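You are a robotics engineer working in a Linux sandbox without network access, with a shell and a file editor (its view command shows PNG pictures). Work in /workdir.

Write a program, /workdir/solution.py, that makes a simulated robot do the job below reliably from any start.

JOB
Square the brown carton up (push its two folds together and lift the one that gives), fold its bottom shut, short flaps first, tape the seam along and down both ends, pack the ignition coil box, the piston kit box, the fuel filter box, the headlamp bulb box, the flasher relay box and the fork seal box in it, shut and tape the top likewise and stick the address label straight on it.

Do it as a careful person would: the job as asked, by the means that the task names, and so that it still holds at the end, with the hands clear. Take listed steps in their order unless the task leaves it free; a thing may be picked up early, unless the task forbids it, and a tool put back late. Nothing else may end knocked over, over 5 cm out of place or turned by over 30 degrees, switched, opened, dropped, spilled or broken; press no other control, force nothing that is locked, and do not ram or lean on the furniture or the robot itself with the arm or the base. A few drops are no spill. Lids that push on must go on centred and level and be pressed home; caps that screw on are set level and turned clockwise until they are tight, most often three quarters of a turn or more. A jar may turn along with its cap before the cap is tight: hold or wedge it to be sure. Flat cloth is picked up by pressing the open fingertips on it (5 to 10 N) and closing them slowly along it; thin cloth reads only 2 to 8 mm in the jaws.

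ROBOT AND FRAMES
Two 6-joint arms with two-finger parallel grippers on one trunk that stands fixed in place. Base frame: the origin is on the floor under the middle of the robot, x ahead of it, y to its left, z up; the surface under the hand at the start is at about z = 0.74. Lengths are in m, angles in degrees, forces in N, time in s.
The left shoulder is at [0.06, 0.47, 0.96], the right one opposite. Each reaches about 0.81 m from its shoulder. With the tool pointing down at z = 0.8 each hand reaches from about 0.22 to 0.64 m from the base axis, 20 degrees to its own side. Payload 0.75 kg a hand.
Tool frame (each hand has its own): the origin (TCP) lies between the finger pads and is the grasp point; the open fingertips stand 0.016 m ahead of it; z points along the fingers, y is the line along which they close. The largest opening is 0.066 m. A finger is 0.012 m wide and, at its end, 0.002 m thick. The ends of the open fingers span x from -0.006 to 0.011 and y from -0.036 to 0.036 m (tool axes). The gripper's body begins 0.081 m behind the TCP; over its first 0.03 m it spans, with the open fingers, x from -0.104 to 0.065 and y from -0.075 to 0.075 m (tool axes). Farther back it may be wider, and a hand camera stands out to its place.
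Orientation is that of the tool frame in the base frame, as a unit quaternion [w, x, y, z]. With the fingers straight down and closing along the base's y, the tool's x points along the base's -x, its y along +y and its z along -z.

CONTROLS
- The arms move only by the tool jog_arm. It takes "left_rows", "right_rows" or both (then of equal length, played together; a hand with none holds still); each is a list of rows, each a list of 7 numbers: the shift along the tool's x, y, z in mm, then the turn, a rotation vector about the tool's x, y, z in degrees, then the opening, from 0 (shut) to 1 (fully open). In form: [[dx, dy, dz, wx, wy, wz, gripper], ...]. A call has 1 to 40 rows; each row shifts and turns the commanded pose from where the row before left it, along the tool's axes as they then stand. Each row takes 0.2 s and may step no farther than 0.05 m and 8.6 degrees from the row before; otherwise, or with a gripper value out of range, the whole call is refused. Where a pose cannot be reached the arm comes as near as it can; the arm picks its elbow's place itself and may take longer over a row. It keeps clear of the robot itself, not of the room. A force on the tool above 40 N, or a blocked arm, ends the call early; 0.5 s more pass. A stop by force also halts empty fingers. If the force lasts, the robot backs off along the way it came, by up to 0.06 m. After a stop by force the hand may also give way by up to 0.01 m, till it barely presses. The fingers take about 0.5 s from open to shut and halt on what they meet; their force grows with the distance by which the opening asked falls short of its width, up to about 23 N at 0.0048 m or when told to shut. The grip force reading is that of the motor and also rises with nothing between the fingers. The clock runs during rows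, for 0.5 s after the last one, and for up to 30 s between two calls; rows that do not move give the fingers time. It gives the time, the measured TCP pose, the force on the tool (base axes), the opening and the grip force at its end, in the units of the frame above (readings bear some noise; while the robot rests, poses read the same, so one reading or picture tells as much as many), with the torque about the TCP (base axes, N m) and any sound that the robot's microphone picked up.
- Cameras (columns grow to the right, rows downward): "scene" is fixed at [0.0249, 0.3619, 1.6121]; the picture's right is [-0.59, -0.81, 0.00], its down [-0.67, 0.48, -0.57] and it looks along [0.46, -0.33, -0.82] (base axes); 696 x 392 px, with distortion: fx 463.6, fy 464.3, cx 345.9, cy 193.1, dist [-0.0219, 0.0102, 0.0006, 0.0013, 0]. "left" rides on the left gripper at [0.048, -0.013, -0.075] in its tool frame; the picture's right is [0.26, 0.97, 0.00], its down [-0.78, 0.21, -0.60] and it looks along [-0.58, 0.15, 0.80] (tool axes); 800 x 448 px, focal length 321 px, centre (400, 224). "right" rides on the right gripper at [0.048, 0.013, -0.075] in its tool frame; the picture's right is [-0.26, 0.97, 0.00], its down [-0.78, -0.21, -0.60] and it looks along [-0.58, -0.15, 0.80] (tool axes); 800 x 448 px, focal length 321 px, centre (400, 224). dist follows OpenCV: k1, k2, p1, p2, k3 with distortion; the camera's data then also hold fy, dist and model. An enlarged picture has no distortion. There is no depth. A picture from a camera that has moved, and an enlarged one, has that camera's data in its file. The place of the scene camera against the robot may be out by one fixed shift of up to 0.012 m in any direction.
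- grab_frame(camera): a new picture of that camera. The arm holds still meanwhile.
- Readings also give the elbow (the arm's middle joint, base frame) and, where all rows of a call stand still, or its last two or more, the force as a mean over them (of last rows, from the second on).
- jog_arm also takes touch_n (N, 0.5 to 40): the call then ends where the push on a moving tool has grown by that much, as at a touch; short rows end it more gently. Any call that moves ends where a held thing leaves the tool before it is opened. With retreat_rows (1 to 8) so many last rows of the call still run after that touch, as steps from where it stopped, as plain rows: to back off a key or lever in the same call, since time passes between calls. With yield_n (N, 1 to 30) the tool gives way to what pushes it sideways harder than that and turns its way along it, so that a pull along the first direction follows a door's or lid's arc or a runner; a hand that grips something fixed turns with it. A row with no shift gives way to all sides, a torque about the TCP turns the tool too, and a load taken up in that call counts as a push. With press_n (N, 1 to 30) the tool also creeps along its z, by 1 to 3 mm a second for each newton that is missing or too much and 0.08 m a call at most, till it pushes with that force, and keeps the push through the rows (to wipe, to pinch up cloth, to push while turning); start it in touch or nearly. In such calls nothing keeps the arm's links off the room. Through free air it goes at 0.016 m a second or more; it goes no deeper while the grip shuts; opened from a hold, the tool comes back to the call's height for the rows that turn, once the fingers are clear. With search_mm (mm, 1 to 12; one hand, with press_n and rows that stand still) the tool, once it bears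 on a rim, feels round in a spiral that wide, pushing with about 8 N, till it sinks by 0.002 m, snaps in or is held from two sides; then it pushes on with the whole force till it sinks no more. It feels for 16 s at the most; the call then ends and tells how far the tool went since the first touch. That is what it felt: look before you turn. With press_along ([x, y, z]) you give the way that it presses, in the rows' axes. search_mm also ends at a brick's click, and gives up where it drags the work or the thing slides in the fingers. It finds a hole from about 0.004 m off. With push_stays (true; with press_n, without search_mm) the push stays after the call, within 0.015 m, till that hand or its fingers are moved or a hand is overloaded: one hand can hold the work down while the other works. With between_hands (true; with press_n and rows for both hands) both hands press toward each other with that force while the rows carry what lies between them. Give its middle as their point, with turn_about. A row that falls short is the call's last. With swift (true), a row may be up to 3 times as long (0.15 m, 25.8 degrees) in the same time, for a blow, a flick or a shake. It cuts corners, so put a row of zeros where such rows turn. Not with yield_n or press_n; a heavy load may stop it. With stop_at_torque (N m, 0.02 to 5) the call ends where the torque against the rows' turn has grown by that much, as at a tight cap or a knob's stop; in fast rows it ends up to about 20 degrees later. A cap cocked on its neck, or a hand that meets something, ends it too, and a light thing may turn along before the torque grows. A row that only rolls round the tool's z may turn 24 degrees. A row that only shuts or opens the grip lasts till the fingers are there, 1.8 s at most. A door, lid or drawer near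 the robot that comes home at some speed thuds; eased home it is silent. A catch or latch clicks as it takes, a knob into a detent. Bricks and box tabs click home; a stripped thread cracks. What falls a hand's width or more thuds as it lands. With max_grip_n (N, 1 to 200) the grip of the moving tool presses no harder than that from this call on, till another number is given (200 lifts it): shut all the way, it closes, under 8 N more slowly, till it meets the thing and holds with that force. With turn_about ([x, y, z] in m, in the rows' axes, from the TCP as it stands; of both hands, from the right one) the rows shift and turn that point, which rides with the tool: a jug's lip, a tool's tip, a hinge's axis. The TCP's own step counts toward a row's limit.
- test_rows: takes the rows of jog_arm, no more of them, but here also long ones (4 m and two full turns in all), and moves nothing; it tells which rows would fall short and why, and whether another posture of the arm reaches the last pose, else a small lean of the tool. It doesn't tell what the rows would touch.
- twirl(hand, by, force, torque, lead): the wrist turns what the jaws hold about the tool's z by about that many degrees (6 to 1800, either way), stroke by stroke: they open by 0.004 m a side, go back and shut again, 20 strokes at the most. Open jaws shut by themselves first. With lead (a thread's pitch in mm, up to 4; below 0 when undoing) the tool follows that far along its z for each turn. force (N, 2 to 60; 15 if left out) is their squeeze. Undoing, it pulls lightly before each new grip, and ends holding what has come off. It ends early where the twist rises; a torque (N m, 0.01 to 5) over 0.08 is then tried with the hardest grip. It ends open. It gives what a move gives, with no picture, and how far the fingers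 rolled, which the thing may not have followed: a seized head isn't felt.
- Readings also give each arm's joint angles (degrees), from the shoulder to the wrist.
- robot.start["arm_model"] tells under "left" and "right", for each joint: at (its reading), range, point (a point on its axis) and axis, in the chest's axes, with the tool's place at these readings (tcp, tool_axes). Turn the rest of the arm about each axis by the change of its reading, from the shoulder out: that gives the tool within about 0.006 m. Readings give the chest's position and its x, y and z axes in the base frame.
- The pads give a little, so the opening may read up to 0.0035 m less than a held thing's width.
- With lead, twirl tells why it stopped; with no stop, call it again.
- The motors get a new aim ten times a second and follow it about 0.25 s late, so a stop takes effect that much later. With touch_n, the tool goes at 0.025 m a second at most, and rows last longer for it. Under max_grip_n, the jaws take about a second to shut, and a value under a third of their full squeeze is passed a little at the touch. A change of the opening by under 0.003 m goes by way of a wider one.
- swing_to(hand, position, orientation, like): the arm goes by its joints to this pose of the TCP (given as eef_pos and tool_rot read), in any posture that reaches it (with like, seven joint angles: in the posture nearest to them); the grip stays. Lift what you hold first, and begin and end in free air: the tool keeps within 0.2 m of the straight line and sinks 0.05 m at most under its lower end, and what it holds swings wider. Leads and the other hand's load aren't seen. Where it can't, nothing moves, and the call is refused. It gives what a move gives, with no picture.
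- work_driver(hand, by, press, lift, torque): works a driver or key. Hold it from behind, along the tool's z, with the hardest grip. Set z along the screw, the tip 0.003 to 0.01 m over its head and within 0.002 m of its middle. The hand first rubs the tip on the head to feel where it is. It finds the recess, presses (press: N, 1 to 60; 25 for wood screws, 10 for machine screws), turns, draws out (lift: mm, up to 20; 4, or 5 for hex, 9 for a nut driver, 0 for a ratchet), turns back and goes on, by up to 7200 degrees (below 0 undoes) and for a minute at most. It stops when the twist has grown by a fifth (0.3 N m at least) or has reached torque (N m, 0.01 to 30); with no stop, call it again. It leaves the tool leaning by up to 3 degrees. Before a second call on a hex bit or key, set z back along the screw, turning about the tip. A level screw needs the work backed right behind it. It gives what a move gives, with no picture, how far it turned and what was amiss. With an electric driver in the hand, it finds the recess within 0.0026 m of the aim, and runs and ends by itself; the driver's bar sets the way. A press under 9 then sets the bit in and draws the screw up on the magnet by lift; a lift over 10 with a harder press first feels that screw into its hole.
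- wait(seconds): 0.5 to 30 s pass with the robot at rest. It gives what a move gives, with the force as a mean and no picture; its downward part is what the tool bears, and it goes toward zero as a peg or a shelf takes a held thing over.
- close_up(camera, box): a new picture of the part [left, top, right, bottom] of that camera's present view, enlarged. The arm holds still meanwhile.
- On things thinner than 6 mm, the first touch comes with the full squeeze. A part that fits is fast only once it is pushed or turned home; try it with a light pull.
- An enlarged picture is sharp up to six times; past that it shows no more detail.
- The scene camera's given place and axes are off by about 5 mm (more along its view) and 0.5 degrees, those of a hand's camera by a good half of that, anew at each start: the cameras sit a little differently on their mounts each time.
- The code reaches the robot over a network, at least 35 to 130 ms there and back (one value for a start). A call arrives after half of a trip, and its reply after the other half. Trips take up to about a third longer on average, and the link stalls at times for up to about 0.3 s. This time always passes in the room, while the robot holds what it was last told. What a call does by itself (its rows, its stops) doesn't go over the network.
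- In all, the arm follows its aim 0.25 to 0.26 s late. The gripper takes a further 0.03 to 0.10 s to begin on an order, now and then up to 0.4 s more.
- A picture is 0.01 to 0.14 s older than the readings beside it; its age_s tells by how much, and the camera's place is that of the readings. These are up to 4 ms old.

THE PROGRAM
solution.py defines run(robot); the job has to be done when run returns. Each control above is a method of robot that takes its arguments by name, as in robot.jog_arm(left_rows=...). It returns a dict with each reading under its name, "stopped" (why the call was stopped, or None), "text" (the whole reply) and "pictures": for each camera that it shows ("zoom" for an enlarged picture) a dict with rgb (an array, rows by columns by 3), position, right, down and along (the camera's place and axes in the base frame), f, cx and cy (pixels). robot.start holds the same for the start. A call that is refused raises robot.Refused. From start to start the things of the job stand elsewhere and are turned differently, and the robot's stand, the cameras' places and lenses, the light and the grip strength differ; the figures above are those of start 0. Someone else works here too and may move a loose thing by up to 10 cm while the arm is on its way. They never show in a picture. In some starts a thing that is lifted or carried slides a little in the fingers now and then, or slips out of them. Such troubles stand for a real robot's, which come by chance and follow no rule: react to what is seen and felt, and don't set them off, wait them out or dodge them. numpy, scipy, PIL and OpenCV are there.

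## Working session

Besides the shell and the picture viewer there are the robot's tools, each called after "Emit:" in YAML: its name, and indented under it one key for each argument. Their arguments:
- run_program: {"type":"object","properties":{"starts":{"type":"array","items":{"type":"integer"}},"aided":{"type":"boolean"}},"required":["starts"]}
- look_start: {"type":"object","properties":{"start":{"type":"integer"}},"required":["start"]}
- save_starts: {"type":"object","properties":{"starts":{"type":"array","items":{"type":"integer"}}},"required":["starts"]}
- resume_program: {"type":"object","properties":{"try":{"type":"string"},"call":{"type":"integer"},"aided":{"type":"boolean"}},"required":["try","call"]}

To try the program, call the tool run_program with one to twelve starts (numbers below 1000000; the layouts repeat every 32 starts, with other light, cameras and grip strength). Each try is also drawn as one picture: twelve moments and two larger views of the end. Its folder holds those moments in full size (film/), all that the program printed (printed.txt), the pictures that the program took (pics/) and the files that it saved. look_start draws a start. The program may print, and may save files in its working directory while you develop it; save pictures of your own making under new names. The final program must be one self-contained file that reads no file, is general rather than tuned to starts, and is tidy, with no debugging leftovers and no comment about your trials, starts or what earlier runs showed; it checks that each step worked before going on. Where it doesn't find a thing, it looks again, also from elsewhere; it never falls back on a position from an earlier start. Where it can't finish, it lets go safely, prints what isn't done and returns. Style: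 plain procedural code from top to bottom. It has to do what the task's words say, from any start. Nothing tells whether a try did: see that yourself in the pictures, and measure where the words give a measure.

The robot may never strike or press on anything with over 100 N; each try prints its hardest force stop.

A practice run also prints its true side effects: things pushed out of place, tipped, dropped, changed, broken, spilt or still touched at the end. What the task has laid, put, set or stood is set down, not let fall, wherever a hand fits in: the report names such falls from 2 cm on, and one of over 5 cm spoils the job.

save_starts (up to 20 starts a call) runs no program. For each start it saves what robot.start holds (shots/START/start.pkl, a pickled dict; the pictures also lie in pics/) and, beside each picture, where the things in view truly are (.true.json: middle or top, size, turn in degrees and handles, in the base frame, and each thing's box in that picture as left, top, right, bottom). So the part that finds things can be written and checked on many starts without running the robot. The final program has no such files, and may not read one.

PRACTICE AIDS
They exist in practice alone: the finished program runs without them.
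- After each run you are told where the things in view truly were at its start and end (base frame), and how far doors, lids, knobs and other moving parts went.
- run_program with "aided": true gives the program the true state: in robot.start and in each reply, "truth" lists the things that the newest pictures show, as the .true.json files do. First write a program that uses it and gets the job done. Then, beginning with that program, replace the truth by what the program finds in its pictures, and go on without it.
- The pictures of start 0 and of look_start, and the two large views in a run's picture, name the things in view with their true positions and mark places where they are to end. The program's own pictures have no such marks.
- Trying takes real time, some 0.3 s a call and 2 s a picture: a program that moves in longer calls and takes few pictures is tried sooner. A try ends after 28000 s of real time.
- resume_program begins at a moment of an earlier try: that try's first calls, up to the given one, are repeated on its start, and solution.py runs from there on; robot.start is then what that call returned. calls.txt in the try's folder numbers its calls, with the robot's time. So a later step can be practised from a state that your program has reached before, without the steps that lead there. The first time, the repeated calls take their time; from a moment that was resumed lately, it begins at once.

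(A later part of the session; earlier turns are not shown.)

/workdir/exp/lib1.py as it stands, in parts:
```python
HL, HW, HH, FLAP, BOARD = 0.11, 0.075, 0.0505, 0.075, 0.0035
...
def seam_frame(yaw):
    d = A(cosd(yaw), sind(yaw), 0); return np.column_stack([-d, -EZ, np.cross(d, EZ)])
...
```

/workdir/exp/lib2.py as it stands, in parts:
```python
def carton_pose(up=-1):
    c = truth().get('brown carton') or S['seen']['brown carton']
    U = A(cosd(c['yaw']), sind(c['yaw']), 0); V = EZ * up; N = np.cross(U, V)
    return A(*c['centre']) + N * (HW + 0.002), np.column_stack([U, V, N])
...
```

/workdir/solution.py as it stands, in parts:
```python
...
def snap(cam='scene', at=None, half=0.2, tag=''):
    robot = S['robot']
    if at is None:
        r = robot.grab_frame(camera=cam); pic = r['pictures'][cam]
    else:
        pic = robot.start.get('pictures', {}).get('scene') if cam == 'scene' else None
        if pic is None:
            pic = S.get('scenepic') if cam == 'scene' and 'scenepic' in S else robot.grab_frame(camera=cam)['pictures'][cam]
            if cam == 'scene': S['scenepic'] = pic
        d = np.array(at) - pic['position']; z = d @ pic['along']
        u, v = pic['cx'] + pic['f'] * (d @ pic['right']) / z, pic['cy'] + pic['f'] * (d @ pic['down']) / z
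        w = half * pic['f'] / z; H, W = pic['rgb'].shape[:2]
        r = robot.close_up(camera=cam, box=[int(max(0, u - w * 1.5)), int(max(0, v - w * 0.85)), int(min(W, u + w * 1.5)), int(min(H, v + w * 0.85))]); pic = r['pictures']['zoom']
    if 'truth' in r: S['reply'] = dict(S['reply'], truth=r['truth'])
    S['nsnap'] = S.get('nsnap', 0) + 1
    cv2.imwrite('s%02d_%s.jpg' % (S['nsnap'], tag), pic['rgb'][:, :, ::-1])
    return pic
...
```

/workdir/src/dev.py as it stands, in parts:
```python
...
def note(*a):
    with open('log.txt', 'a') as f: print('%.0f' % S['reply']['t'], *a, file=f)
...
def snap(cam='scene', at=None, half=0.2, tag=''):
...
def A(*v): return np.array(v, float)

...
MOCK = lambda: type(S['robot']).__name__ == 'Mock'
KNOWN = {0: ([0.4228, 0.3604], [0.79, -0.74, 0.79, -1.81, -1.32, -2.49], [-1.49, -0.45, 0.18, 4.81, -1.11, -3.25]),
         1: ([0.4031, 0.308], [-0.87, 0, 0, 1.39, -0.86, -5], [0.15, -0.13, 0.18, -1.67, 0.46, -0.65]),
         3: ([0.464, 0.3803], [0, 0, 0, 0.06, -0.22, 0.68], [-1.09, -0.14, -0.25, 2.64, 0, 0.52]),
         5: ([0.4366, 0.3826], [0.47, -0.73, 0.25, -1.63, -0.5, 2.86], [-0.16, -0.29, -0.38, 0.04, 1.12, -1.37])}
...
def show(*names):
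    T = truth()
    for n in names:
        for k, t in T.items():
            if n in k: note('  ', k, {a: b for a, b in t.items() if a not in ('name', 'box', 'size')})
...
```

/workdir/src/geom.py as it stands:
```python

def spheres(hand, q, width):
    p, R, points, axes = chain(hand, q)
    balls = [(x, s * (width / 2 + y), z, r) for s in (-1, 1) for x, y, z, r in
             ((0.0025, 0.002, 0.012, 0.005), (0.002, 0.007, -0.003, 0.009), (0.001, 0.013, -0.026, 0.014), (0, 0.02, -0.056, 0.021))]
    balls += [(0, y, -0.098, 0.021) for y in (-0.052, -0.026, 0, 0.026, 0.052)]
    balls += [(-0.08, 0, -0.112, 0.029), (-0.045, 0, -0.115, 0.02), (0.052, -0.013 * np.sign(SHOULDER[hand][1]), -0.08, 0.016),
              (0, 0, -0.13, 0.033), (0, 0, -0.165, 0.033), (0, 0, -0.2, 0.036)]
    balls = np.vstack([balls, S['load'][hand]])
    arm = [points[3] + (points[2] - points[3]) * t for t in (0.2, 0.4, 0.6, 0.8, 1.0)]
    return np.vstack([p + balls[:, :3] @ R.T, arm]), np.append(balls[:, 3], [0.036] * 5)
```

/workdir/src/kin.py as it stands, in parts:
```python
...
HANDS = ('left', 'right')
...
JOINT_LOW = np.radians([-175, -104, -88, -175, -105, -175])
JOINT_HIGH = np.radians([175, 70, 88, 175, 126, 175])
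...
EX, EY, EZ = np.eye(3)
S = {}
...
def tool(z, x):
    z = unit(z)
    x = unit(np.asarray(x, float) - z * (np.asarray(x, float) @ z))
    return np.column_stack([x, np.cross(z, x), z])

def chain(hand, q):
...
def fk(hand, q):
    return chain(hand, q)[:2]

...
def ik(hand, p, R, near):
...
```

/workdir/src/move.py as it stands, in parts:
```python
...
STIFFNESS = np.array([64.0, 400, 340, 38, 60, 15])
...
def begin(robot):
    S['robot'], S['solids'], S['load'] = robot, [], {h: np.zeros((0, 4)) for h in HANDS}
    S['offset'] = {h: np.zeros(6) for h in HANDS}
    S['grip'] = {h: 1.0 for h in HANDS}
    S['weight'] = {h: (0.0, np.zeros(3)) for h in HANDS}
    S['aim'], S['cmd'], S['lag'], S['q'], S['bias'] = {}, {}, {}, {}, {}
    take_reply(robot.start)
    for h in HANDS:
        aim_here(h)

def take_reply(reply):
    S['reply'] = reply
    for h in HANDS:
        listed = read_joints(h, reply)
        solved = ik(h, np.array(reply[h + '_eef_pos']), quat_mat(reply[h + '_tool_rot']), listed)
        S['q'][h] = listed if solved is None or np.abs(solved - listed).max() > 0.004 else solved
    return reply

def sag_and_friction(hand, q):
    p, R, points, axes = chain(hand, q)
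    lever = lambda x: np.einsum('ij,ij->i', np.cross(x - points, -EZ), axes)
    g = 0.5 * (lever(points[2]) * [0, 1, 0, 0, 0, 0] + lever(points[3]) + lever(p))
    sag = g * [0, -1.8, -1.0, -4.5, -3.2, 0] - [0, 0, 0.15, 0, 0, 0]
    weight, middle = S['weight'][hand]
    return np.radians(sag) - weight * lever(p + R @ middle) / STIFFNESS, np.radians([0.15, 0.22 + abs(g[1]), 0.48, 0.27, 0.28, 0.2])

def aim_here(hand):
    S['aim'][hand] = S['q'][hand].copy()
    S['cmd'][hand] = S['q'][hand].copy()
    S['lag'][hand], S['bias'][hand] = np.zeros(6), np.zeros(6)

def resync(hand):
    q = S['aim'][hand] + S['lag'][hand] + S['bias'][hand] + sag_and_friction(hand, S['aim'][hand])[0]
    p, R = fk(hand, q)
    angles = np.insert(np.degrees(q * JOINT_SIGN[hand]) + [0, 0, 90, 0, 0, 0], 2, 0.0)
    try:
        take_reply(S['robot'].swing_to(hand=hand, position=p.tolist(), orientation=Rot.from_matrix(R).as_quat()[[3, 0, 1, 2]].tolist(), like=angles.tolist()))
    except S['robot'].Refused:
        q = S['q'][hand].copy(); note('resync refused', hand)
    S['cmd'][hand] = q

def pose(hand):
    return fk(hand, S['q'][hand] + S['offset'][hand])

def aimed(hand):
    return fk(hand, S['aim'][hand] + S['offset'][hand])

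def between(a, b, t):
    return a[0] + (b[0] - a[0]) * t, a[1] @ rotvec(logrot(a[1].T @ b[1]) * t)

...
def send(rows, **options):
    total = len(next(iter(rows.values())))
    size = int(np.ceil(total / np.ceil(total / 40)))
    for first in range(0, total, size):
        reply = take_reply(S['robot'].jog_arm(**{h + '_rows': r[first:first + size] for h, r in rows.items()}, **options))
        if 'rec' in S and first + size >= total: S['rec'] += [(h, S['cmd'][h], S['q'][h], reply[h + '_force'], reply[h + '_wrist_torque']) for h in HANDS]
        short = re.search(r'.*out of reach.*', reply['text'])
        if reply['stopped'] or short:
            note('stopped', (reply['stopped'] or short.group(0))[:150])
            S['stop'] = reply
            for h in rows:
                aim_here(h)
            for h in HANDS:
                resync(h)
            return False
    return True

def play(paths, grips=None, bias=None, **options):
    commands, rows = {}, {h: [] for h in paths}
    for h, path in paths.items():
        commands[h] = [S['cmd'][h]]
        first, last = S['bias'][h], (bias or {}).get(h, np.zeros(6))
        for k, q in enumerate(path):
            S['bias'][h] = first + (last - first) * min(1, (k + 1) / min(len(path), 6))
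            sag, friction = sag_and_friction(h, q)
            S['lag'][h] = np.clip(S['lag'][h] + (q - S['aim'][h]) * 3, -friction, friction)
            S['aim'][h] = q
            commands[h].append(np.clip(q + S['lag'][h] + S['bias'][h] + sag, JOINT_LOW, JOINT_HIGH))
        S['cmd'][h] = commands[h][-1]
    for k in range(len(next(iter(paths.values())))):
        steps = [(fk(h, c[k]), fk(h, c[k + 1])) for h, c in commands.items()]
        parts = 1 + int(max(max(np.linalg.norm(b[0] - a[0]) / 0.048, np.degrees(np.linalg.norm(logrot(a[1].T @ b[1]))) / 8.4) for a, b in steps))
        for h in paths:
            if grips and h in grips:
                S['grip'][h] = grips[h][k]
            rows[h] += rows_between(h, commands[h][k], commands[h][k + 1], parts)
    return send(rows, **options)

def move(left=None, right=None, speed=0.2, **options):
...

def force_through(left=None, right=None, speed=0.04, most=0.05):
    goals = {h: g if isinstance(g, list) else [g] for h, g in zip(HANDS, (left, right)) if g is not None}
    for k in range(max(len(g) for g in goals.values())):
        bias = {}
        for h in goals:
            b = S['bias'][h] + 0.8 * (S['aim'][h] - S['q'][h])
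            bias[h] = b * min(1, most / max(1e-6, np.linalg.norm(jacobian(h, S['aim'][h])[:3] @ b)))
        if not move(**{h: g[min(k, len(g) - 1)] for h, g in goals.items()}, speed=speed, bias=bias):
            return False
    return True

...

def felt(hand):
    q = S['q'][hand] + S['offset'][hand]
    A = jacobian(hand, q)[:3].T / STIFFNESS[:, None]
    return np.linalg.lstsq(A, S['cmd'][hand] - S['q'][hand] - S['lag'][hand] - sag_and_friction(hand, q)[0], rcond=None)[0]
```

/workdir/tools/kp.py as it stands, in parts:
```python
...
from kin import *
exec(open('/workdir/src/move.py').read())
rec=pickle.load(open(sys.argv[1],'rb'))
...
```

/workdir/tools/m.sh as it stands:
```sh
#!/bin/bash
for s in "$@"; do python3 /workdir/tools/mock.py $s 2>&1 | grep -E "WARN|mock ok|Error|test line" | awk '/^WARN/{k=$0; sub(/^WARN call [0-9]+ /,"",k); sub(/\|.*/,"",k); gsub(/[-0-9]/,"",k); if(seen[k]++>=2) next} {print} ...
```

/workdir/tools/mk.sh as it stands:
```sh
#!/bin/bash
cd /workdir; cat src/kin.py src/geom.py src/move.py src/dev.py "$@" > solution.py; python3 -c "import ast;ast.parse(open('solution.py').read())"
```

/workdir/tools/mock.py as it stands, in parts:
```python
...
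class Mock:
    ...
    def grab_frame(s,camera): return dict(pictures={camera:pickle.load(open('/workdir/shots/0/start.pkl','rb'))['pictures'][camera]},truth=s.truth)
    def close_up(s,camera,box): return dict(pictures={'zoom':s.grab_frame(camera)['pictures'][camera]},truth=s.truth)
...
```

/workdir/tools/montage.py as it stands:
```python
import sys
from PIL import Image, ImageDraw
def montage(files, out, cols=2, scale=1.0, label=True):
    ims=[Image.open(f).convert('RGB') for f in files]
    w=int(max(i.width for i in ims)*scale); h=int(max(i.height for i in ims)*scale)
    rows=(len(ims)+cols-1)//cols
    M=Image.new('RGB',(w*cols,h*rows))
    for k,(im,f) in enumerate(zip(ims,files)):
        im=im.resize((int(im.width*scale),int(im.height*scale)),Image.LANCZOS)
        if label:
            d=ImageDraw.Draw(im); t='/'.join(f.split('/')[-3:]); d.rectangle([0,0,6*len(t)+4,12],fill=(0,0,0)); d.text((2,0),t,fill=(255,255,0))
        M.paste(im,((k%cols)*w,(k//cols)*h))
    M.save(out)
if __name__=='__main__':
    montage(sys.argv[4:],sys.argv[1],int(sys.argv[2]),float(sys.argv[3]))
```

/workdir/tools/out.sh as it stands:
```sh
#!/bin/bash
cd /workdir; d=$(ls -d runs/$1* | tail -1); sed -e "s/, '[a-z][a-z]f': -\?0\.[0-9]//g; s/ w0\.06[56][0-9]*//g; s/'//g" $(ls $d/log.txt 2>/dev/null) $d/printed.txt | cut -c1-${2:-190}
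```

View /workdir/view/a.png

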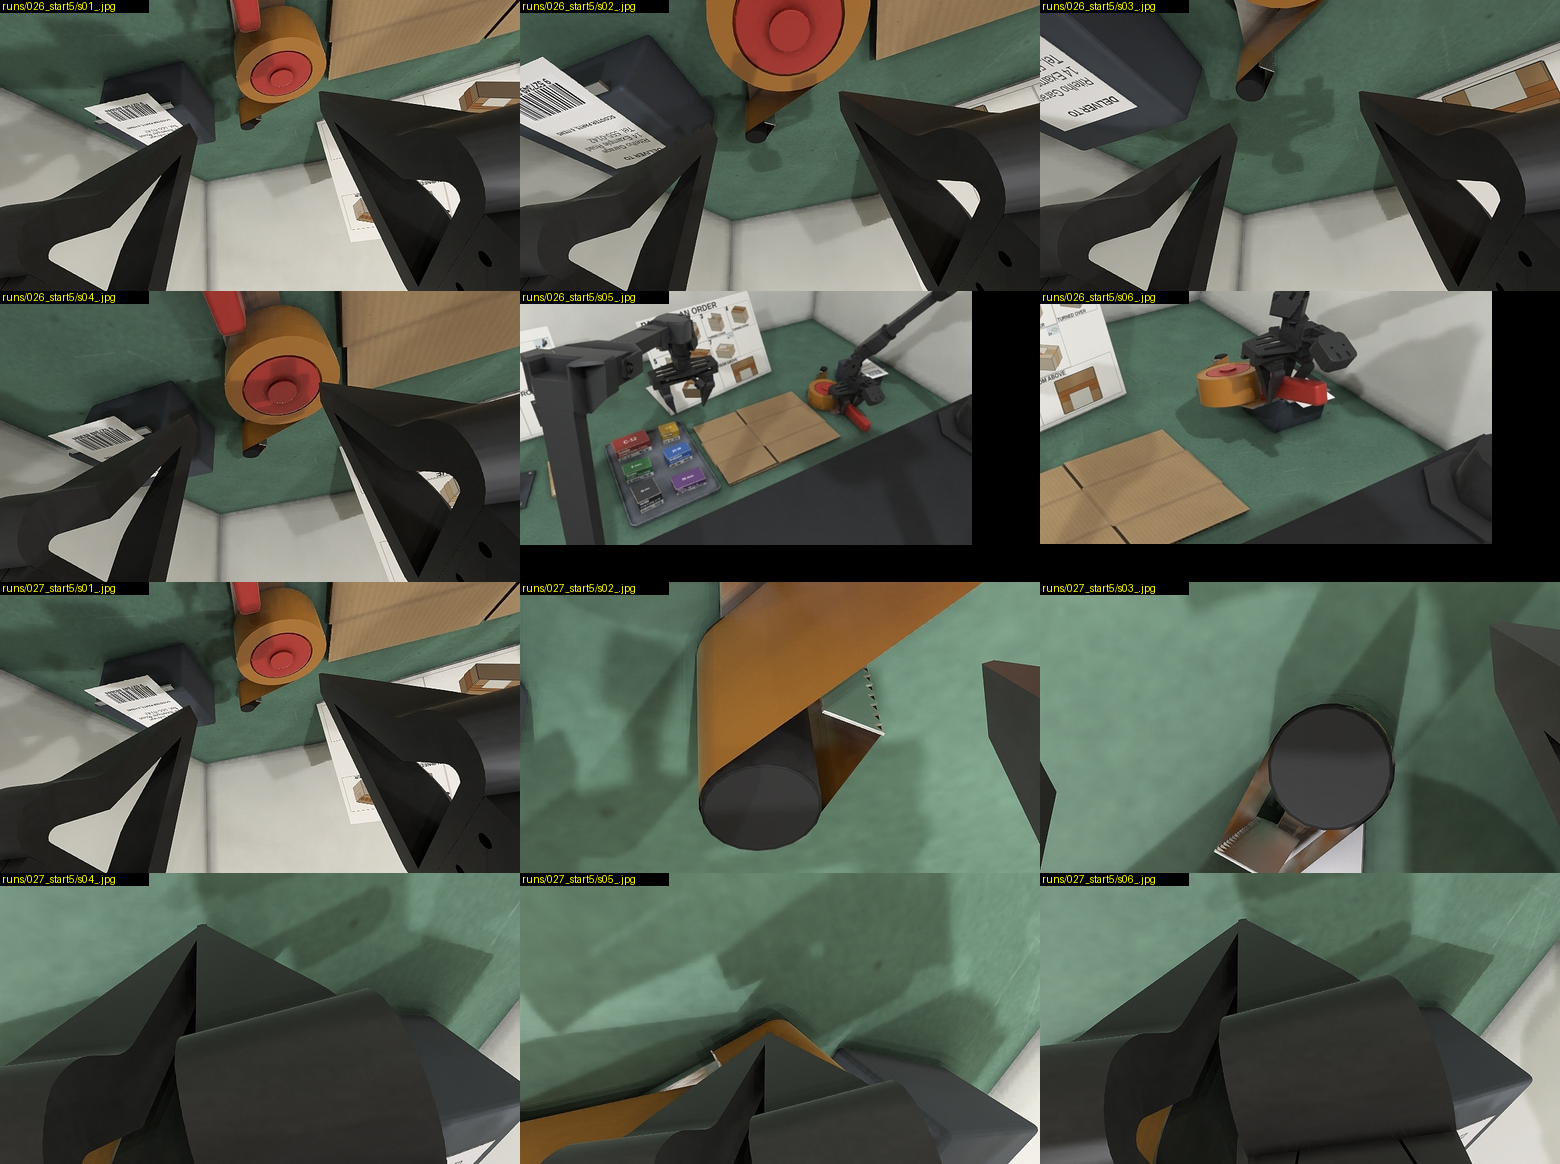

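```bash
cd /workdir && grep -n "24[5-9]\.\|25[0-1]\." runs/053_start3/calls.txt; cat runs/053_start3/printed.txt | tail; cat tools/mock.py | head -120
```

```text
178:178 245.8 s jog_arm
179:179 245.8 s close_up
180:180 246.8 s jog_arm
181:181 246.8 s close_up
182:182 248.2 s jog_arm
183:183 248.2 s close_up
184:184 249.6 s jog_arm
185:185 249.6 s close_up
186:186 251.2 s jog_arm
187:187 251.2 s close_up
"""Kinematics-only stand-in for the robot: catches crashes and unreachable poses in experiment scripts."""
import sys, os, runpy, json, pickle, io, contextlib
sys.path.insert(0,'/workdir/src')
from kin import *
exec(open('/workdir/src/geom.py').read())
S['load']={h:np.zeros((0,4)) for h in HANDS}
class Mock:
    class Refused(Exception): pass
    def __init__(s, start=0):
        s.start=pickle.load(open(f'/workdir/shots/{start}/start.pkl','rb'))
        s.truth=json.load(open(f'/workdir/shots/{start}/pics/000_scene.true.json'))['things']+[dict(name='red tape gun',centre=[0.425,-0.278,0.769],yaw=3.0,tilt=0,handles=[[0.333,-0.301,0.769]])]
        s.start['truth']=s.truth; s.t=0; s.n=0; s.g={h:1 for h in HANDS}
        s.T={h:(np.array(s.start[h+'_eef_pos']),quat_mat(s.start[h+'_tool_rot'])) for h in HANDS}; s.q={h:read_joints(h,s.start) for h in HANDS}
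    def rep(s):
        r=dict(stopped=None,text='',t=s.t,truth=s.truth,pictures={})
        for h in HANDS:
            q=ik(h,*s.T[h],s.q[h]); s.q[h]=s.q[h] if q is None else q
            r[h+'_eef_pos']=list(s.T[h][0]); r[h+'_tool_rot']=Rot.from_matrix(s.T[h][1]).as_quat()[[3,0,1,2]].tolist()
            r[h+'_joint angles']=np.insert(np.degrees(s.q[h]*JOINT_SIGN[h])+[0,0,90,0,0,0],2,0).tolist()
            r[h+'_force']=[0,0,0]; r[h+'_wrist_torque']=[0,0,0]; r[h+'_grip_width']=max(0.02,s.g[h]*0.066); r[h+'_grasp_force']=0
        return r
    def jog_arm(s,left_rows=None,right_rows=None,**k):
        s.n+=1; worst={}
        for i in range(len(left_rows or right_rows)):
          for h,rows in zip(HANDS,(left_rows,right_rows)):
            if rows:
                r=rows[i]
                assert np.linalg.norm(r[:3])<=50 and np.linalg.norm(r[3:6])<=8.6 and 0<=r[6]<=1 and len(rows)<=40
                p,R=s.T[h]; s.T[h]=(p+R@np.array(r[:3])/1000,R@rotvec(np.radians(r[3:6]))); s.g[h]=r[6]
                q=ik(h,*s.T[h],s.q[h]); 
                if q is None: worst[h+' reach']=-1; continue
                worst[h+' jump']=min(worst.get(h+' jump',99),35-np.degrees(np.abs(q-s.q[h]).max())); s.q[h]=q
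          B={h:spheres(h,s.q[h],s.g[h]*0.066) for h in HANDS}
          v={'hands':1e3*(np.linalg.norm(B['left'][0][:,None]-B['right'][0][None],axis=2)-B['left'][1][:,None]-B['right'][1][None]).min()-8,
             'elbow':1e3*(chain('right',s.q['right'])[2][2][1]+0.53)}
          for h in HANDS:
              c,r=B[h]; body=np.ones(len(r),bool); body[[0,1,4,5]]=False
              v[h+' table']=1e3*(c[body,2]-r[body]-0.742).min(); v[h+' body']=1e3*(np.hypot(np.maximum(c[:,0]-0.2,0),np.maximum(c[:,2]-0.81,0))-r-0.008).min(); v[h+' stretch']=1e3*(0.596-np.linalg.norm(chain(h,s.q[h])[2][3]-SHOULDER[h])); v[h+' limit']=margin(s.q[h])-1; v[h+' q5']=abs(np.degrees(s.q[h][4]))-8
          for name,(c0,R0,half) in getattr(s,'obst',{}).items():
              for h in HANDS:
                  c,r=B[h]; body=np.ones(len(r),bool); body[[0,1,4,5]]=False
                  v[h+' '+name]=1e3*(np.linalg.norm(np.maximum(np.abs((c[body]-c0)@R0)-half,0),axis=1)-r[body]).min()
          for k_,x in v.items(): worst[k_]=min(worst.get(k_,1e9),x)
        bad={k_:round(float(x)) for k_,x in worst.items() if x<0}
        if bad:
            import traceback
            fr=[f for f in traceback.extract_stack() if 'solution' in f.filename and f.name not in ('send','play','move','swing','grip','settle')]
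            print('WARN call',s.n,bad,'|',fr[-1].name,fr[-1].line[:70],file=sys.stderr)
        s.t+=0.6+0.2*len(left_rows or right_rows); return s.rep()
    def swing_to(s,hand,position,orientation,like=None):
        s.T[hand]=(np.array(position),quat_mat(orientation))
        if like: s.q[hand]=read_joints(hand,{hand+'_joint angles':like})
        return s.rep()
    def wait(s,seconds): s.t+=seconds; return s.rep()
    def grab_frame(s,camera): return dict(pictures={camera:pickle.load(open('/workdir/shots/0/start.pkl','rb'))['pictures'][camera]},truth=s.truth)
    def close_up(s,camera,box): return dict(pictures={'zoom':s.grab_frame(camera)['pictures'][camera]},truth=s.truth)
if __name__=='__main__':
    os.makedirs('/tmp/mock',exist_ok=True); os.chdir('/tmp/mock')
    m=Mock(int(sys.argv[1]) if len(sys.argv)>1 else 0); buf=io.StringIO()
    try:
        with contextlib.redirect_stdout(buf): runpy.run_path('/workdir/solution.py')['run'](m)
        print('mock ok, t=%.0f'%m.t)
    except Exception:
        import traceback; print(buf.getvalue()[-500:]); print(traceback.format_exc()[-900:])
```

```bash
cd /workdir && cat > exp/e30.py <<'E'
def run(robot):
    begin(robot); S['grip'].update(left=0, right=0); S['k'] = k = 3
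    S['offset'] = {'left': np.radians(KNOWN[k][1]), 'right': np.radians(KNOWN[k][2])}
    resync('left'); snap(); o, K = carton_pose() if not MOCK() else (A(0.384, -0.049, 0.866), seam_frame(-36)); U, V, N = K.T; top = o + EZ * (HH + BOARD)
    show('gun', 'carton'); note(pose('right'), S['reply']['right_force'])
    p, R = aimed('left'); move(left=(p + EZ * 0.04 - N * 0.04, R, 1))
    for i, (d, z) in enumerate(((0.12, 0.02), (0.1, -0.03))):
        R = tool(N - EZ * 0.25, -EZ); move(left=(top + U * 0.12 - N * d + EZ * z, R, 1), speed=0.1)
        pic = snap('left'); snap('left', at=top + U * 0.125, half=0.07); show('gun')
    p, R = aimed('left'); move(left=(p + EZ * 0.12, R, 1))
    R = tool(N * 0.8 + U * 0.6 - EZ * 0.3, -EZ); move(left=(top - U * 0.19 - N * 0.1 + EZ * 0.04, R, 1), speed=0.1); snap('left')
E
tools/mk.sh exp/lib0.py exp/lib1.py exp/lib2.py exp/lib3.py exp/e30.py; tools/m.sh 3
```

```text
    raise ValueError('%s hand cannot reach %s %s %s' % (hand, np.round(p, 3), np.round(R.T, 2).tolist(), q if q is None else np.degrees(q).round()))
ValueError: left hand cannot reach [0.44  0.034 0.991] [[0.2, 0.16, -0.97], [0.65, -0.76, 0.0], [-0.74, -0.62, -0.26]] None
```

```bash
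cd /workdir && sed -i '$d' exp/e30.py && sed -i '$d' exp/e30.py && tools/mk.sh exp/lib0.py exp/lib1.py exp/lib2.py exp/lib3.py exp/e30.py; tools/m.sh 3
```

```text
mock ok, t=7
```

Emit:
resume_program:
  try: "053_start3"
  call: 182
  aided: true

```text
start 3: the program ran to its end; ended at 253 s after 11 calls; force stops 0; side effects: post gun is still touched; post gun does not stay where it was left; picture: runs/054_start3/film.png
truly, at the start (base frame, m): brown carton middle [0.426, 0.034, 0.742], turned -91.0 degrees; ignition coil box middle [0.537, 0.35, 0.764], turned -94.0 degrees; brown carton inside top [0.382, 0.035, 0.818], turned -91.0 degrees; piston kit box middle [0.353, 0.382, 0.765], turned -92.0 degrees; fuel filter box middle [0.444, 0.37, 0.762], turned -99.0 degrees; headlamp bulb box middle [0.433, 0.26, 0.763], turned -93.0 degrees; flasher relay box middle [0.526, 0.241, 0.763], turned -100.0 degrees; fork seal box middle [0.342, 0.276, 0.756], turned -98.0 degrees; address label middle [0.415, -0.481, 0.815], turned -84.0 degrees; brown carton back bottom flap middle [0.334, -0.113, 0.751], turned to 0.0 degrees (shut 90.0, open 0.0); brown carton right bottom flap middle [0.337, -0.149, 0.744], turned to -0.0 degrees (shut 90.0, open 0.0); brown carton front bottom flap middle [0.338, 0.036, 0.742], turned to 0.0 degrees (shut 90.0, open 0.0); brown carton left bottom flap middle [0.342, 0.071, 0.748], turned to 0.0 degrees (shut 90.0, open 0.0); brown carton back wall middle [0.423, -0.116, 0.751], turned to 178.0 degrees (shut 90.0, open 0.0); order tray middle [0.438, 0.315, 0.746], turned -96.0 degrees; new pad pin middle [0.537, 0.508, 0.766], turned 35.0 degrees
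truly, at the end (base frame, m): brown carton middle [0.443, 0.005, 0.866], turned 148.0 degrees; ignition coil box middle [0.537, 0.35, 0.764], turned -94.0 degrees; piston kit box middle [0.353, 0.382, 0.765], turned -92.0 degrees; fuel filter box middle [0.444, 0.37, 0.762], turned -99.0 degrees; headlamp bulb box middle [0.433, 0.26, 0.763], turned -93.0 degrees; flasher relay box middle [0.526, 0.241, 0.763], turned -100.0 degrees; fork seal box middle [0.342, 0.276, 0.756], turned -98.0 degrees; address label middle [0.415, -0.481, 0.815], turned -84.0 degrees; red tape gun middle [0.216, 0.067, 1.014], turned -37.0 degrees; brown carton right wall middle [0.305, 0.001, 0.866], turned to 87.7 degrees (shut 90.0, open 0.0); brown carton right bottom flap middle [0.336, -0.021, 0.913], turned to 90.0 degrees (shut 90.0, open 0.0); brown carton front bottom flap middle [0.422, -0.027, 0.917], turned to 90.3 degrees (shut 90.0, open 0.0); brown carton right top flap middle [0.305, 0.001, 0.782], turned to -0.0 degrees (shut 90.0, open 0.0); brown carton front top flap middle [0.442, 0.004, 0.778], turned to 1.4 degrees (shut 90.0, open 0.0); brown carton back bottom flap middle [0.376, -0.09, 0.917], turned to 90.2 degrees (shut 90.0, open 0.0); order tray middle [0.438, 0.315, 0.746], turned -96.0 degrees
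truly, parts that move: brown carton back bottom flap turns from 90 (shut) to 0 (open) degrees: 0 at the start, -9.8 to 90.3 on the way, 90.2 at the end; brown carton right bottom flap turns from 90 (shut) to 0 (open) degrees: -0 at the start, -0 to 123 on the way, 90 at the end; brown carton front bottom flap turns from 90 (shut) to 0 (open) degrees: 0 at the start, -1.5 to 90.3 on the way, 90.3 at the end; brown carton left bottom flap turns from 90 (shut) to 0 (open) degrees: 0 at the start, -0.2 to 132 on the way, 90 at the end; brown carton back wall turns from 90 (shut) to 0 (open) degrees: 178 at the start, 91.5 to 178 on the way, 92.3 at the end; brown carton right wall turns from 90 (shut) to 0 (open) degrees: 88.5 at the start, 82.8 to 88.5 on the way, 87.7 at the end; brown carton left wall turns from 90 (shut) to 0 (open) degrees: 88.5 at the start, 82.8 to 88.5 on the way, 87.6 at the end; brown carton left top flap turns from 90 (shut) to 0 (open) degrees: 0 at the start, 0 to 0 on the way, 0 at the end
```

```bash
cd /workdir && tools/out.sh 054 250 | grep -v flap; python3 tools/montage.py view/a.png 2 0.95 runs/054_start3/s0[2-5]*.jpg
```

```text
249    red tape gun {centre: [0.214, 0.068, 1.015], yaw: -37.0, tilt: 90, foot_top_z: [0.884, 1.147], handles: [[0.142, 0.122, 1.047]]}
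249    brown carton {centre: [0.441, 0.005, 0.866], yaw: 147.0, tilt: 90, foot_top_z: [0.816, 0.917]}
249 (array([0.171, 0.116, 1.031]), array([[ 0.051, -0.395,  0.917],
       [-0.936,  0.302,  0.183],
       [-0.349, -0.867, -0.354]])) [0.9, 0.1, -3.7]
251    red tape gun {centre: [0.216, 0.067, 1.014], yaw: -37.0, tilt: 90, foot_top_z: [0.882, 1.146], handles: [[0.144, 0.121, 1.047]]}
253    red tape gun {centre: [0.216, 0.067, 1.014], yaw: -37.0, tilt: 90, foot_top_z: [0.882, 1.145], handles: [[0.144, 0.121, 1.046]]}
```

View /workdir/view/a.png

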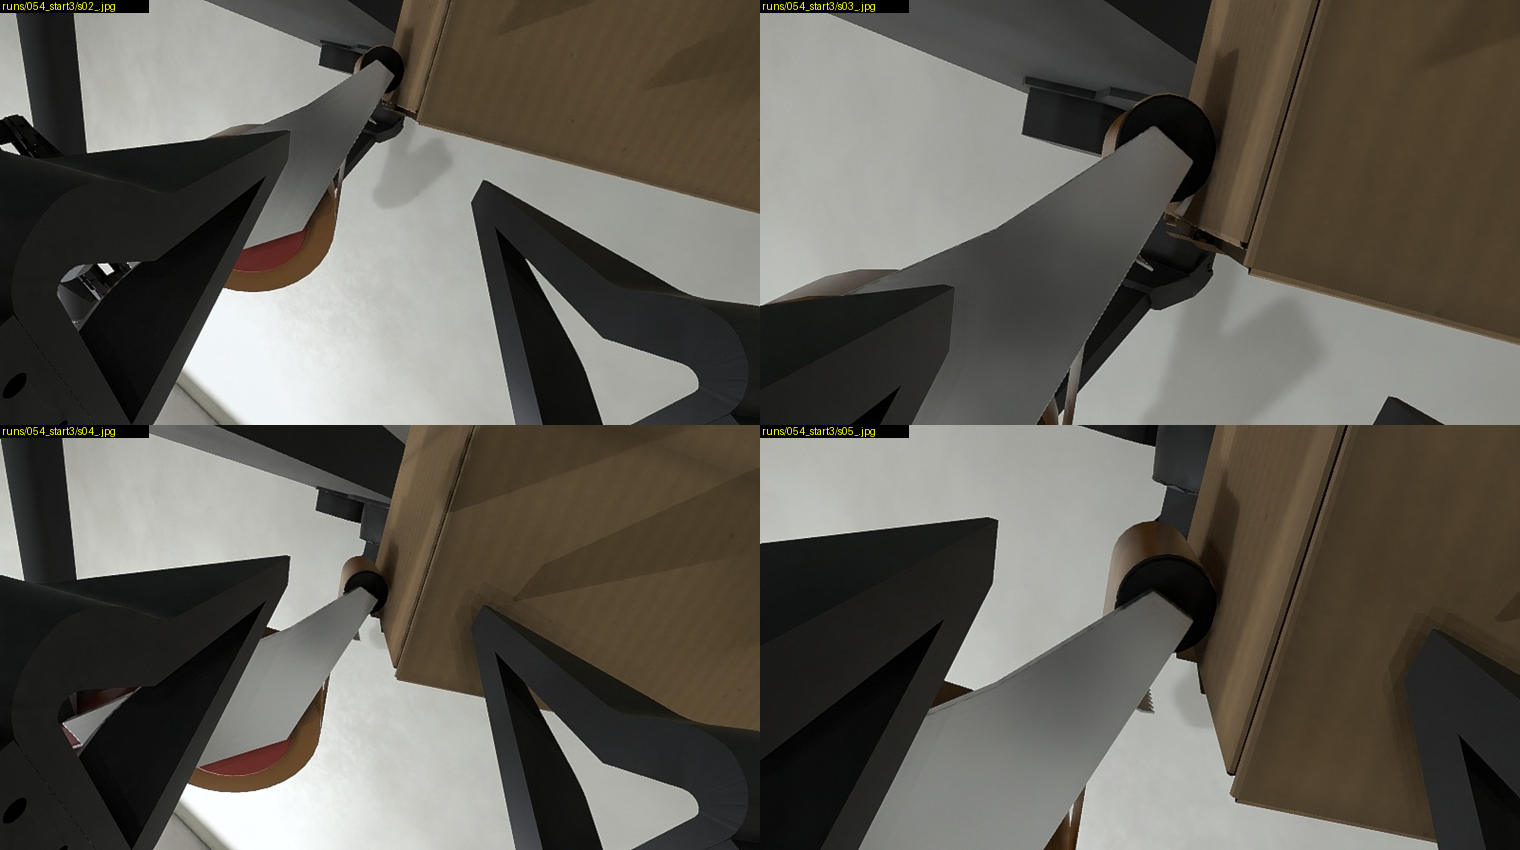

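```bash
cd /workdir && grep -l "save_state\|pickle.load" exp/*.py
ls runs/054_start3; cat runs/054_start3/calls.txt | tail -12; cat runs/053_start3/calls.txt | awk '{print $1,$2,$4}' | sed -n '140,160p' | tr '\n' ';'; python3 - <<'E'
import pickle
s=pickle.load(open('/workdir/shots/3/start.pkl','rb'))
print(s.keys()); print(s['text'][:1500]); print({k:(v if k!='rgb' else v.shape) for k,v in s['pictures']['scene'].items()})
E
```

```text
calls.txt
film
film.png
log.txt
pics
printed.txt
s01_.jpg
s02_.jpg
s03_.jpg
s04_.jpg
s05_.jpg
solution.py
182 248.2 s jog_arm
183 249.0 s swing_to
184 249.0 s grab_frame
185 250.0 s jog_arm
186 251.3 s jog_arm
187 251.4 s grab_frame
188 251.4 s grab_frame
189 251.5 s close_up
190 252.6 s jog_arm
191 252.7 s grab_frame
192 252.7 s grab_frame
193 252.8 s close_up
140 201.0 jog_arm;141 201.1 grab_frame;142 201.1 grab_frame;143 208.9 jog_arm;144 208.9 grab_frame;145 210.5 jog_arm;146 210.5 close_up;147 211.9 jog_arm;148 211.9 close_up;149 212.7 jog_arm;150 212.7 close_up;151 214.7 jog_arm;152 214.7 close_up;153 215.7 jog_arm;154 215.7 close_up;155 216.7 jog_arm;156 216.7 close_up;157 218.1 jog_arm;158 218.1 close_up;159 219.2 jog_arm;160 219.3 close_up;dict_keys(['stopped', 'text', 't', 'left_eef_pos', 'left_tool_rot', 'left_force', 'left_wrist_torque', 'left_grip_width', 'left_grasp_force', 'left_joint angles', 'left_elbow', 'right_eef_pos', 'right_tool_rot', 'right_force', 'right_wrist_torque', 'right_grip_width', 'right_grasp_force', 'right_joint angles', 'right_elbow', 'chest position', 'chest axes', 'pictures', 'arm_model'])
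t: 0.0
left_eef_pos: [0.464, 0.3803, 0.9923]
left_tool_rot: [-0.007, 0.001, 1.0, 0.002]
left_force: [0.2, -0.3, 0.6]
left_wrist_torque: [-0.01, -0.01, -0.02]
left_grip_width: 0.0658
left_grasp_force: 0.0
left_joint angles: [12.5, 12.0, 0.0, 87.3, 0.0, 81.5, 12.4]
left_elbow: [0.1784, 0.4445, 1.2391]
right_eef_pos: [0.2813, -0.0635, 0.9503]
right_tool_rot: [-0.003, -0.002, 1.0, -0.006]
right_force: [-0.6, 0.2, 0.5]
right_wrist_torque: [0.01, -0.02, -0.04]
right_grip_width: 0.0661
right_grasp_force: 0.0
right_joint angles: [61.5, 23.1, 0.0, 79.0, 0.0, 78.7, 61.2]
right_elbow: [0.1435, -0.3182, 1.2124]
chest position: [0.0, -0.0001, 0.9601]
chest axes: [[1.0, 0.0, 0.0], [0.0, 1.0, 0.0], [0.0, 0.0, 1.0]]
{'position': array([-0.1773,  0.4442,  1.4422]), 'right': array([-0.5701, -0.8216,  0.    ]), 'down': array([-0.5358,  0.3718, -0.7581]), 'along': array([ 0.6228, -0.4322, -0.6522]), 'f': 521.2, 'cx': 345.9, 'cy': 193.1, 'fy': 522.0, 'dist': array([-0.0219,  0.0102,  0.0006,  0.0013,  0.    ]), 'model': 'radial', 'age_s': 0.12, 'rgb': (392, 696, 3)}
```

```bash
cd /workdir && mkdir -p old && cp -r src exp old/ && python3 - <<'E'
import re
s=open('src/move.py').read()
s=s.replace("S['aim'], S['cmd'], S['lag'], S['q'], S['bias'] = {}, {}, {}, {}, {}","S['aim'], S['cmd'], S['lag'], S['q'], S['push'] = {}, {}, {}, {}, {}")
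s=s.replace("S['weight'] = {h: (0.0, np.zeros(3)) for h in HANDS}","S['weight'] = {h: (0.0, np.zeros(3)) for h in HANDS}\n    S['contact'] = {h: np.array([0.0025, 0, 0.016]) for h in HANDS}")
s=s.replace("S['lag'][hand], S['bias'][hand] = np.zeros(6), np.zeros(6)","S['lag'][hand], S['push'][hand] = np.zeros(6), np.zeros(3)")
s=s.replace("def resync(hand):\n    q = S['aim'][hand] + S['lag'][hand] + S['bias'][hand] + sag_and_friction(hand, S['aim'][hand])[0]",
"""def compliance(hand, q):
    p, R, points, axes = chain(hand, q + S['offset'][hand])
    return np.cross(axes, p + R @ S['contact'][hand] - points) / STIFFNESS[:, None]

def command(hand):
    q = S['aim'][hand]
    return np.clip(q + S['lag'][hand] + compliance(hand, q) @ S['push'][hand] + sag_and_friction(hand, q)[0], JOINT_LOW, JOINT_HIGH)

def resync(hand):
    q = command(hand)""")
a=s.index("def play("); b=s.index("    for k in range(len(next(iter(paths.values())))):")
s=s[:a]+'''def play(paths, grips=None, push=None, **options):
    commands, rows = {}, {h: [] for h in paths}
    for h, path in paths.items():
        commands[h] = [S['cmd'][h]]
        first, last = S['push'][h], (push or {}).get(h, np.zeros(3))
        for k, q in enumerate(path):
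            friction = sag_and_friction(h, q)[1]
            S['push'][h] = first + (last - first) * min(1, (k + 1) / min(len(path), 6))
            S['lag'][h] = np.clip(S['lag'][h] + (q - S['aim'][h]) * 3, -friction, friction)
            S['aim'][h] = q
            commands[h].append(command(h))
        S['cmd'][h] = commands[h][-1]
'''+s[b:]
a=s.index("def force_through(")
s=s[:a]+'''def felt(hand):
    q = S['q'][hand]
    return np.linalg.lstsq(compliance(hand, q), S['cmd'][hand] - q - S['lag'][hand] - sag_and_friction(hand, q)[0], rcond=None)[0]
'''
s=s.replace("        if 'rec' in S and first + size >= total: S['rec'] += [(h, S['cmd'][h], S['q'][h], reply[h + '_force'], reply[h + '_wrist_torque']) for h in HANDS]\n","")
open('src/move.py','w').write(s)
E
cat > src/dev.py <<'E'

np.set_printoptions(precision=3, suppress=True, linewidth=200)
def A(*v): return np.array(v, float)
def note(*a):
    with open('log.txt', 'a') as f: print('%.0f' % S['reply']['t'], *a, file=f)
class Counting:
    def __init__(s, robot, n=0): s.r, s.n, s.start, s.Refused, s.truth = robot, n, robot.start, robot.Refused, robot.start.get('truth', [])
    def __getattr__(s, name):
        f = getattr(s.r, name)
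        def call(**k):
            s.n += 1; r = f(**k); s.truth = r.get('truth', s.truth)
            for line in r.get('text', '').split('\n'):
                if re.search('sound|heard|microph', line): note('SOUND', line[:150])
            return r
        return call
MOCK = lambda: type(S['robot'].r).__name__ == 'Mock'
def truth():
    T = {t['name'].replace('brown carton ', ''): t for t in S['robot'].truth}
    S.setdefault('seen', {}).update(T)
    return T
def snap(cam='scene', at=None, half=0.2, tag=''):
    robot = S['robot']
    if at is None:
        pic = robot.grab_frame(camera=cam)['pictures'][cam]
    else:
        pic = S.get('scenepic') if cam == 'scene' and 'scenepic' in S else robot.grab_frame(camera=cam)['pictures'][cam]
        if cam == 'scene': S['scenepic'] = pic
        d = np.array(at) - pic['position']; z = d @ pic['along']
        u, v = pic['cx'] + pic['f'] * (d @ pic['right']) / z, pic['cy'] + pic['f'] * (d @ pic['down']) / z
        w = abs(half * pic['f'] / z); H, W = pic['rgb'].shape[:2]; u, v = np.clip(u, 0, W), np.clip(v, 0, H)
        pic = robot.close_up(camera=cam, box=[int(max(0, u - w * 1.5)), int(max(0, v - w * 0.85)), int(min(W, u + w * 1.5)), int(min(H, v + w * 0.85))])['pictures']['zoom']
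    S['nsnap'] = S.get('nsnap', 0) + 1
    cv2.imwrite('s%03d_%s.jpg' % (S['nsnap'], tag.replace(' ', '_')), pic['rgb'][:, :, ::-1])
    return pic
def checkpoint(name):
    pickle.dump(dict({k: v for k, v in S.items() if k not in ('robot',)}, calls=S['robot'].n), open('ck_%s.pkl' % name, 'wb')); note('CHECKPOINT', name, 'call', S['robot'].n)
def restore(robot, path):
    S.update(pickle.load(open(path, 'rb'))); S['robot'] = Counting(robot, S['calls']); S['nsnap'] = 0
    if MOCK():
        for h in HANDS: robot.T[h] = fk(h, S['cmd'][h]); robot.q[h] = S['cmd'][h]
    else: take_reply(robot.start)
KNOWN = {0: ([0.4228, 0.3604], [0.79, -0.74, 0.79, -1.81, -1.32, -2.49], [-1.49, -0.45, 0.18, 4.81, -1.11, -3.25]),
         1: ([0.4031, 0.308], [-0.87, 0, 0, 1.39, -0.86, -5], [0.15, -0.13, 0.18, -1.67, 0.46, -0.65]),
         3: ([0.464, 0.3803], [0, 0, 0, 0.06, -0.22, 0.68], [-1.09, -0.14, -0.25, 2.64, 0, 0.52]),
         5: ([0.4366, 0.3826], [0.47, -0.73, 0.25, -1.63, -0.5, 2.86], [-0.16, -0.29, -0.38, 0.04, 1.12, -1.37])}
def begin_known(robot, k=None, left=1.0, right=1.0):
    begin(Counting(robot)); S['grip'].update(left=left, right=right)
    S['k'] = k = k if k is not None else min(KNOWN, key=lambda k: np.linalg.norm(A(*KNOWN[k][0]) - robot.start['left_eef_pos'][:2]))
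    S['offset'] = {'left': np.radians(KNOWN[k][1]), 'right': np.radians(KNOWN[k][2])}
    for h in HANDS: resync(h)
def show(*names):
    for n in names:
        for k, t in truth().items():
            if n in k: note('  ', k, {a: b for a, b in t.items() if a not in ('name', 'box', 'size')})
def flaps_now():
    return {''.join(w[0] for w in n.split()[:2]): t['now'] for n, t in truth().items() if 'now' in t and ('flap' in n or 'wall' in n)}
def rep(tag, hands=HANDS, pic=False):
    if pic: snap(tag=tag) if pic is True else snap(at=pic, half=0.2, tag=tag)
    r = S['reply']; c = truth().get('brown carton'); I = lambda v: str(np.round(v).astype(int).tolist()).replace(',', '')
    note(tag, ' '.join('%s e%s F%s w%.0f' % (h[0], I((pose(h)[0] - aimed(h)[0]) * 1e3), I(felt(h)), r[h + '_grip_width'] * 1e3) for h in hands),
         c and (c['centre'], c['yaw'], c['tilt']), ' '.join('%s%d' % kv for kv in flaps_now().items() if abs(kv[1]) > 1 and kv[0] not in ('lw', 'bw')))
def mock_free(*names):
    if MOCK(): S['robot'].r.obst = {i: b for i, b in S['panels'].items() if i not in names}
def dbg(hand, waypoints):
    import sys
    q0 = ik(hand, *waypoints[0][:2], np.zeros(6))
    for q in (q0, q0 * [1, 1, 1, 1, -1, 1] + [0, 0, 0, np.pi, 0, np.pi]):
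        q = (q + np.pi) % (2 * np.pi) - np.pi; out = [np.degrees(q).round().astype(int).tolist()]
        for a, b in zip(waypoints, waypoints[1:]):
            for t in np.linspace(0.1, 1, 10):
                q = None if q is None else ik(hand, *between(a[:2], b[:2], t), q)
            out.append(None if q is None else np.degrees(q).round().astype(int).tolist())
        print('test line', hand, str(out).replace(', ', ' '), file=sys.stderr)
E
python3 - <<'E'
import pickle,json,numpy as np
for k in range(20):
    s=pickle.load(open(f'/workdir/shots/{k}/start.pkl','rb')); p=s['pictures']['scene']
    T={t['name']:t for t in json.load(open(f'/workdir/shots/{k}/pics/000_scene.true.json'))['things']}
    f=lambda n:(T[n]['centre'][:2],T[n]['yaw']) if n in T else None
    print(k,p['position'].round(2),round(p['f']),'carton',f('brown carton'),'tray',f('order tray'),'gun',f('red tape gun'),'label',f('address label'))
E
```

```text
0 [0.02 0.36 1.61] 464 carton ([0.494, 0.052], -93.0) tray ([0.46, 0.303], -92.0) gun None label ([0.454, -0.464], -107.0)
1 [-0.13  0.73  2.29] 521 carton ([0.46, 0.05], -90.0) tray ([0.457, 0.309], -98.0) gun None label ([0.538, -0.474], -98.0)
2 [0.09 0.39 1.61] 486 carton ([0.52, 0.006], 173.0) tray ([0.491, 0.288], -94.0) gun None label ([0.52, -0.469], -101.0)
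3 [-0.18  0.44  1.44] 521 carton ([0.426, 0.034], -91.0) tray ([0.438, 0.315], -96.0) gun None label ([0.415, -0.481], -84.0)
4 [0.08 0.12 1.8 ] 521 carton ([0.435, 0.054], -103.0) tray ([0.494, 0.312], -89.0) gun None label ([0.55, -0.464], -94.0)
5 [-0.22  0.39  1.45] 521 carton ([0.41, 0.05], -90.0) tray ([0.432, 0.295], -89.0) gun None label ([0.455, -0.461], -93.0)
6 [0.11 0.68 1.38] 485 carton ([0.46, 0.05], -90.0) tray None gun None label ([0.493, -0.467], -81.0)
7 [-0.17  0.77  2.26] 521 carton ([0.46, 0.05], -90.0) tray ([0.449, 0.299], -93.0) gun None label ([0.474, -0.482], -76.0)
8 [-0.16  0.77  2.24] 521 carton ([0.476, 0.053], -89.0) tray ([0.442, 0.3], -92.0) gun None label ([0.491, -0.462], -118.0)
9 [0.11 0.79 1.84] 521 carton ([0.477, 0.055], -95.0) tray ([0.432, 0.311], -95.0) gun None label ([0.525, -0.471], -85.0)
10 [-0.2   0.82  2.26] 521 carton ([0.418, 0.053], -94.0) tray ([0.495, 0.312], -95.0) gun None label ([0.465, -0.482], -71.0)
11 [0.02 0.86 2.28] 521 carton ([0.414, 0.055], -92.0) tray ([0.465, 0.311], -88.0) gun None label ([0.469, -0.467], -86.0)
12 [-0.15  0.97  2.08] 521 carton ([0.463, -0.002], -100.0) tray ([0.475, 0.258], -90.0) gun None label ([0.484, -0.515], -90.0)
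13 [0.13 0.83 1.81] 521 carton ([0.453, 0.053], -101.0) tray ([0.48, 0.306], -89.0) gun None label ([0.454, -0.476], -94.0)
14 [-0.22  0.81  2.18] 521 carton ([0.48, 0.046], -103.0) tray ([0.459, 0.307], -92.0) gun None label ([0.51, -0.461], -105.0)
15 [0.03 0.41 1.65] 457 carton ([0.434, 0.054], -91.0) tray ([0.458, 0.31], -87.0) gun None label ([0.502, -0.474], -102.0)
16 [-0.02 -0.33  1.68] 470 carton ([0.396, -0.008], 2.0) tray None gun None label ([0.51, -0.483], -69.0)
17 [-0.02  0.45  1.64] 475 carton ([0.46, 0.05], -90.0) tray ([0.372, 0.325], -1.0) gun None label ([0.411, -0.466], -88.0)
18 [0.08 0.36 1.67] 467 carton ([0.46, 0.05], -90.0) tray ([0.418, 0.297], -90.0) gun None label ([0.434, -0.483], -72.0)
19 [0.21 1.64 2.32] 521 carton ([0.456, 0.054], -88.0) tray ([0.419, 0.313], -85.0) gun None label ([0.463, -0.464], -96.0)
```

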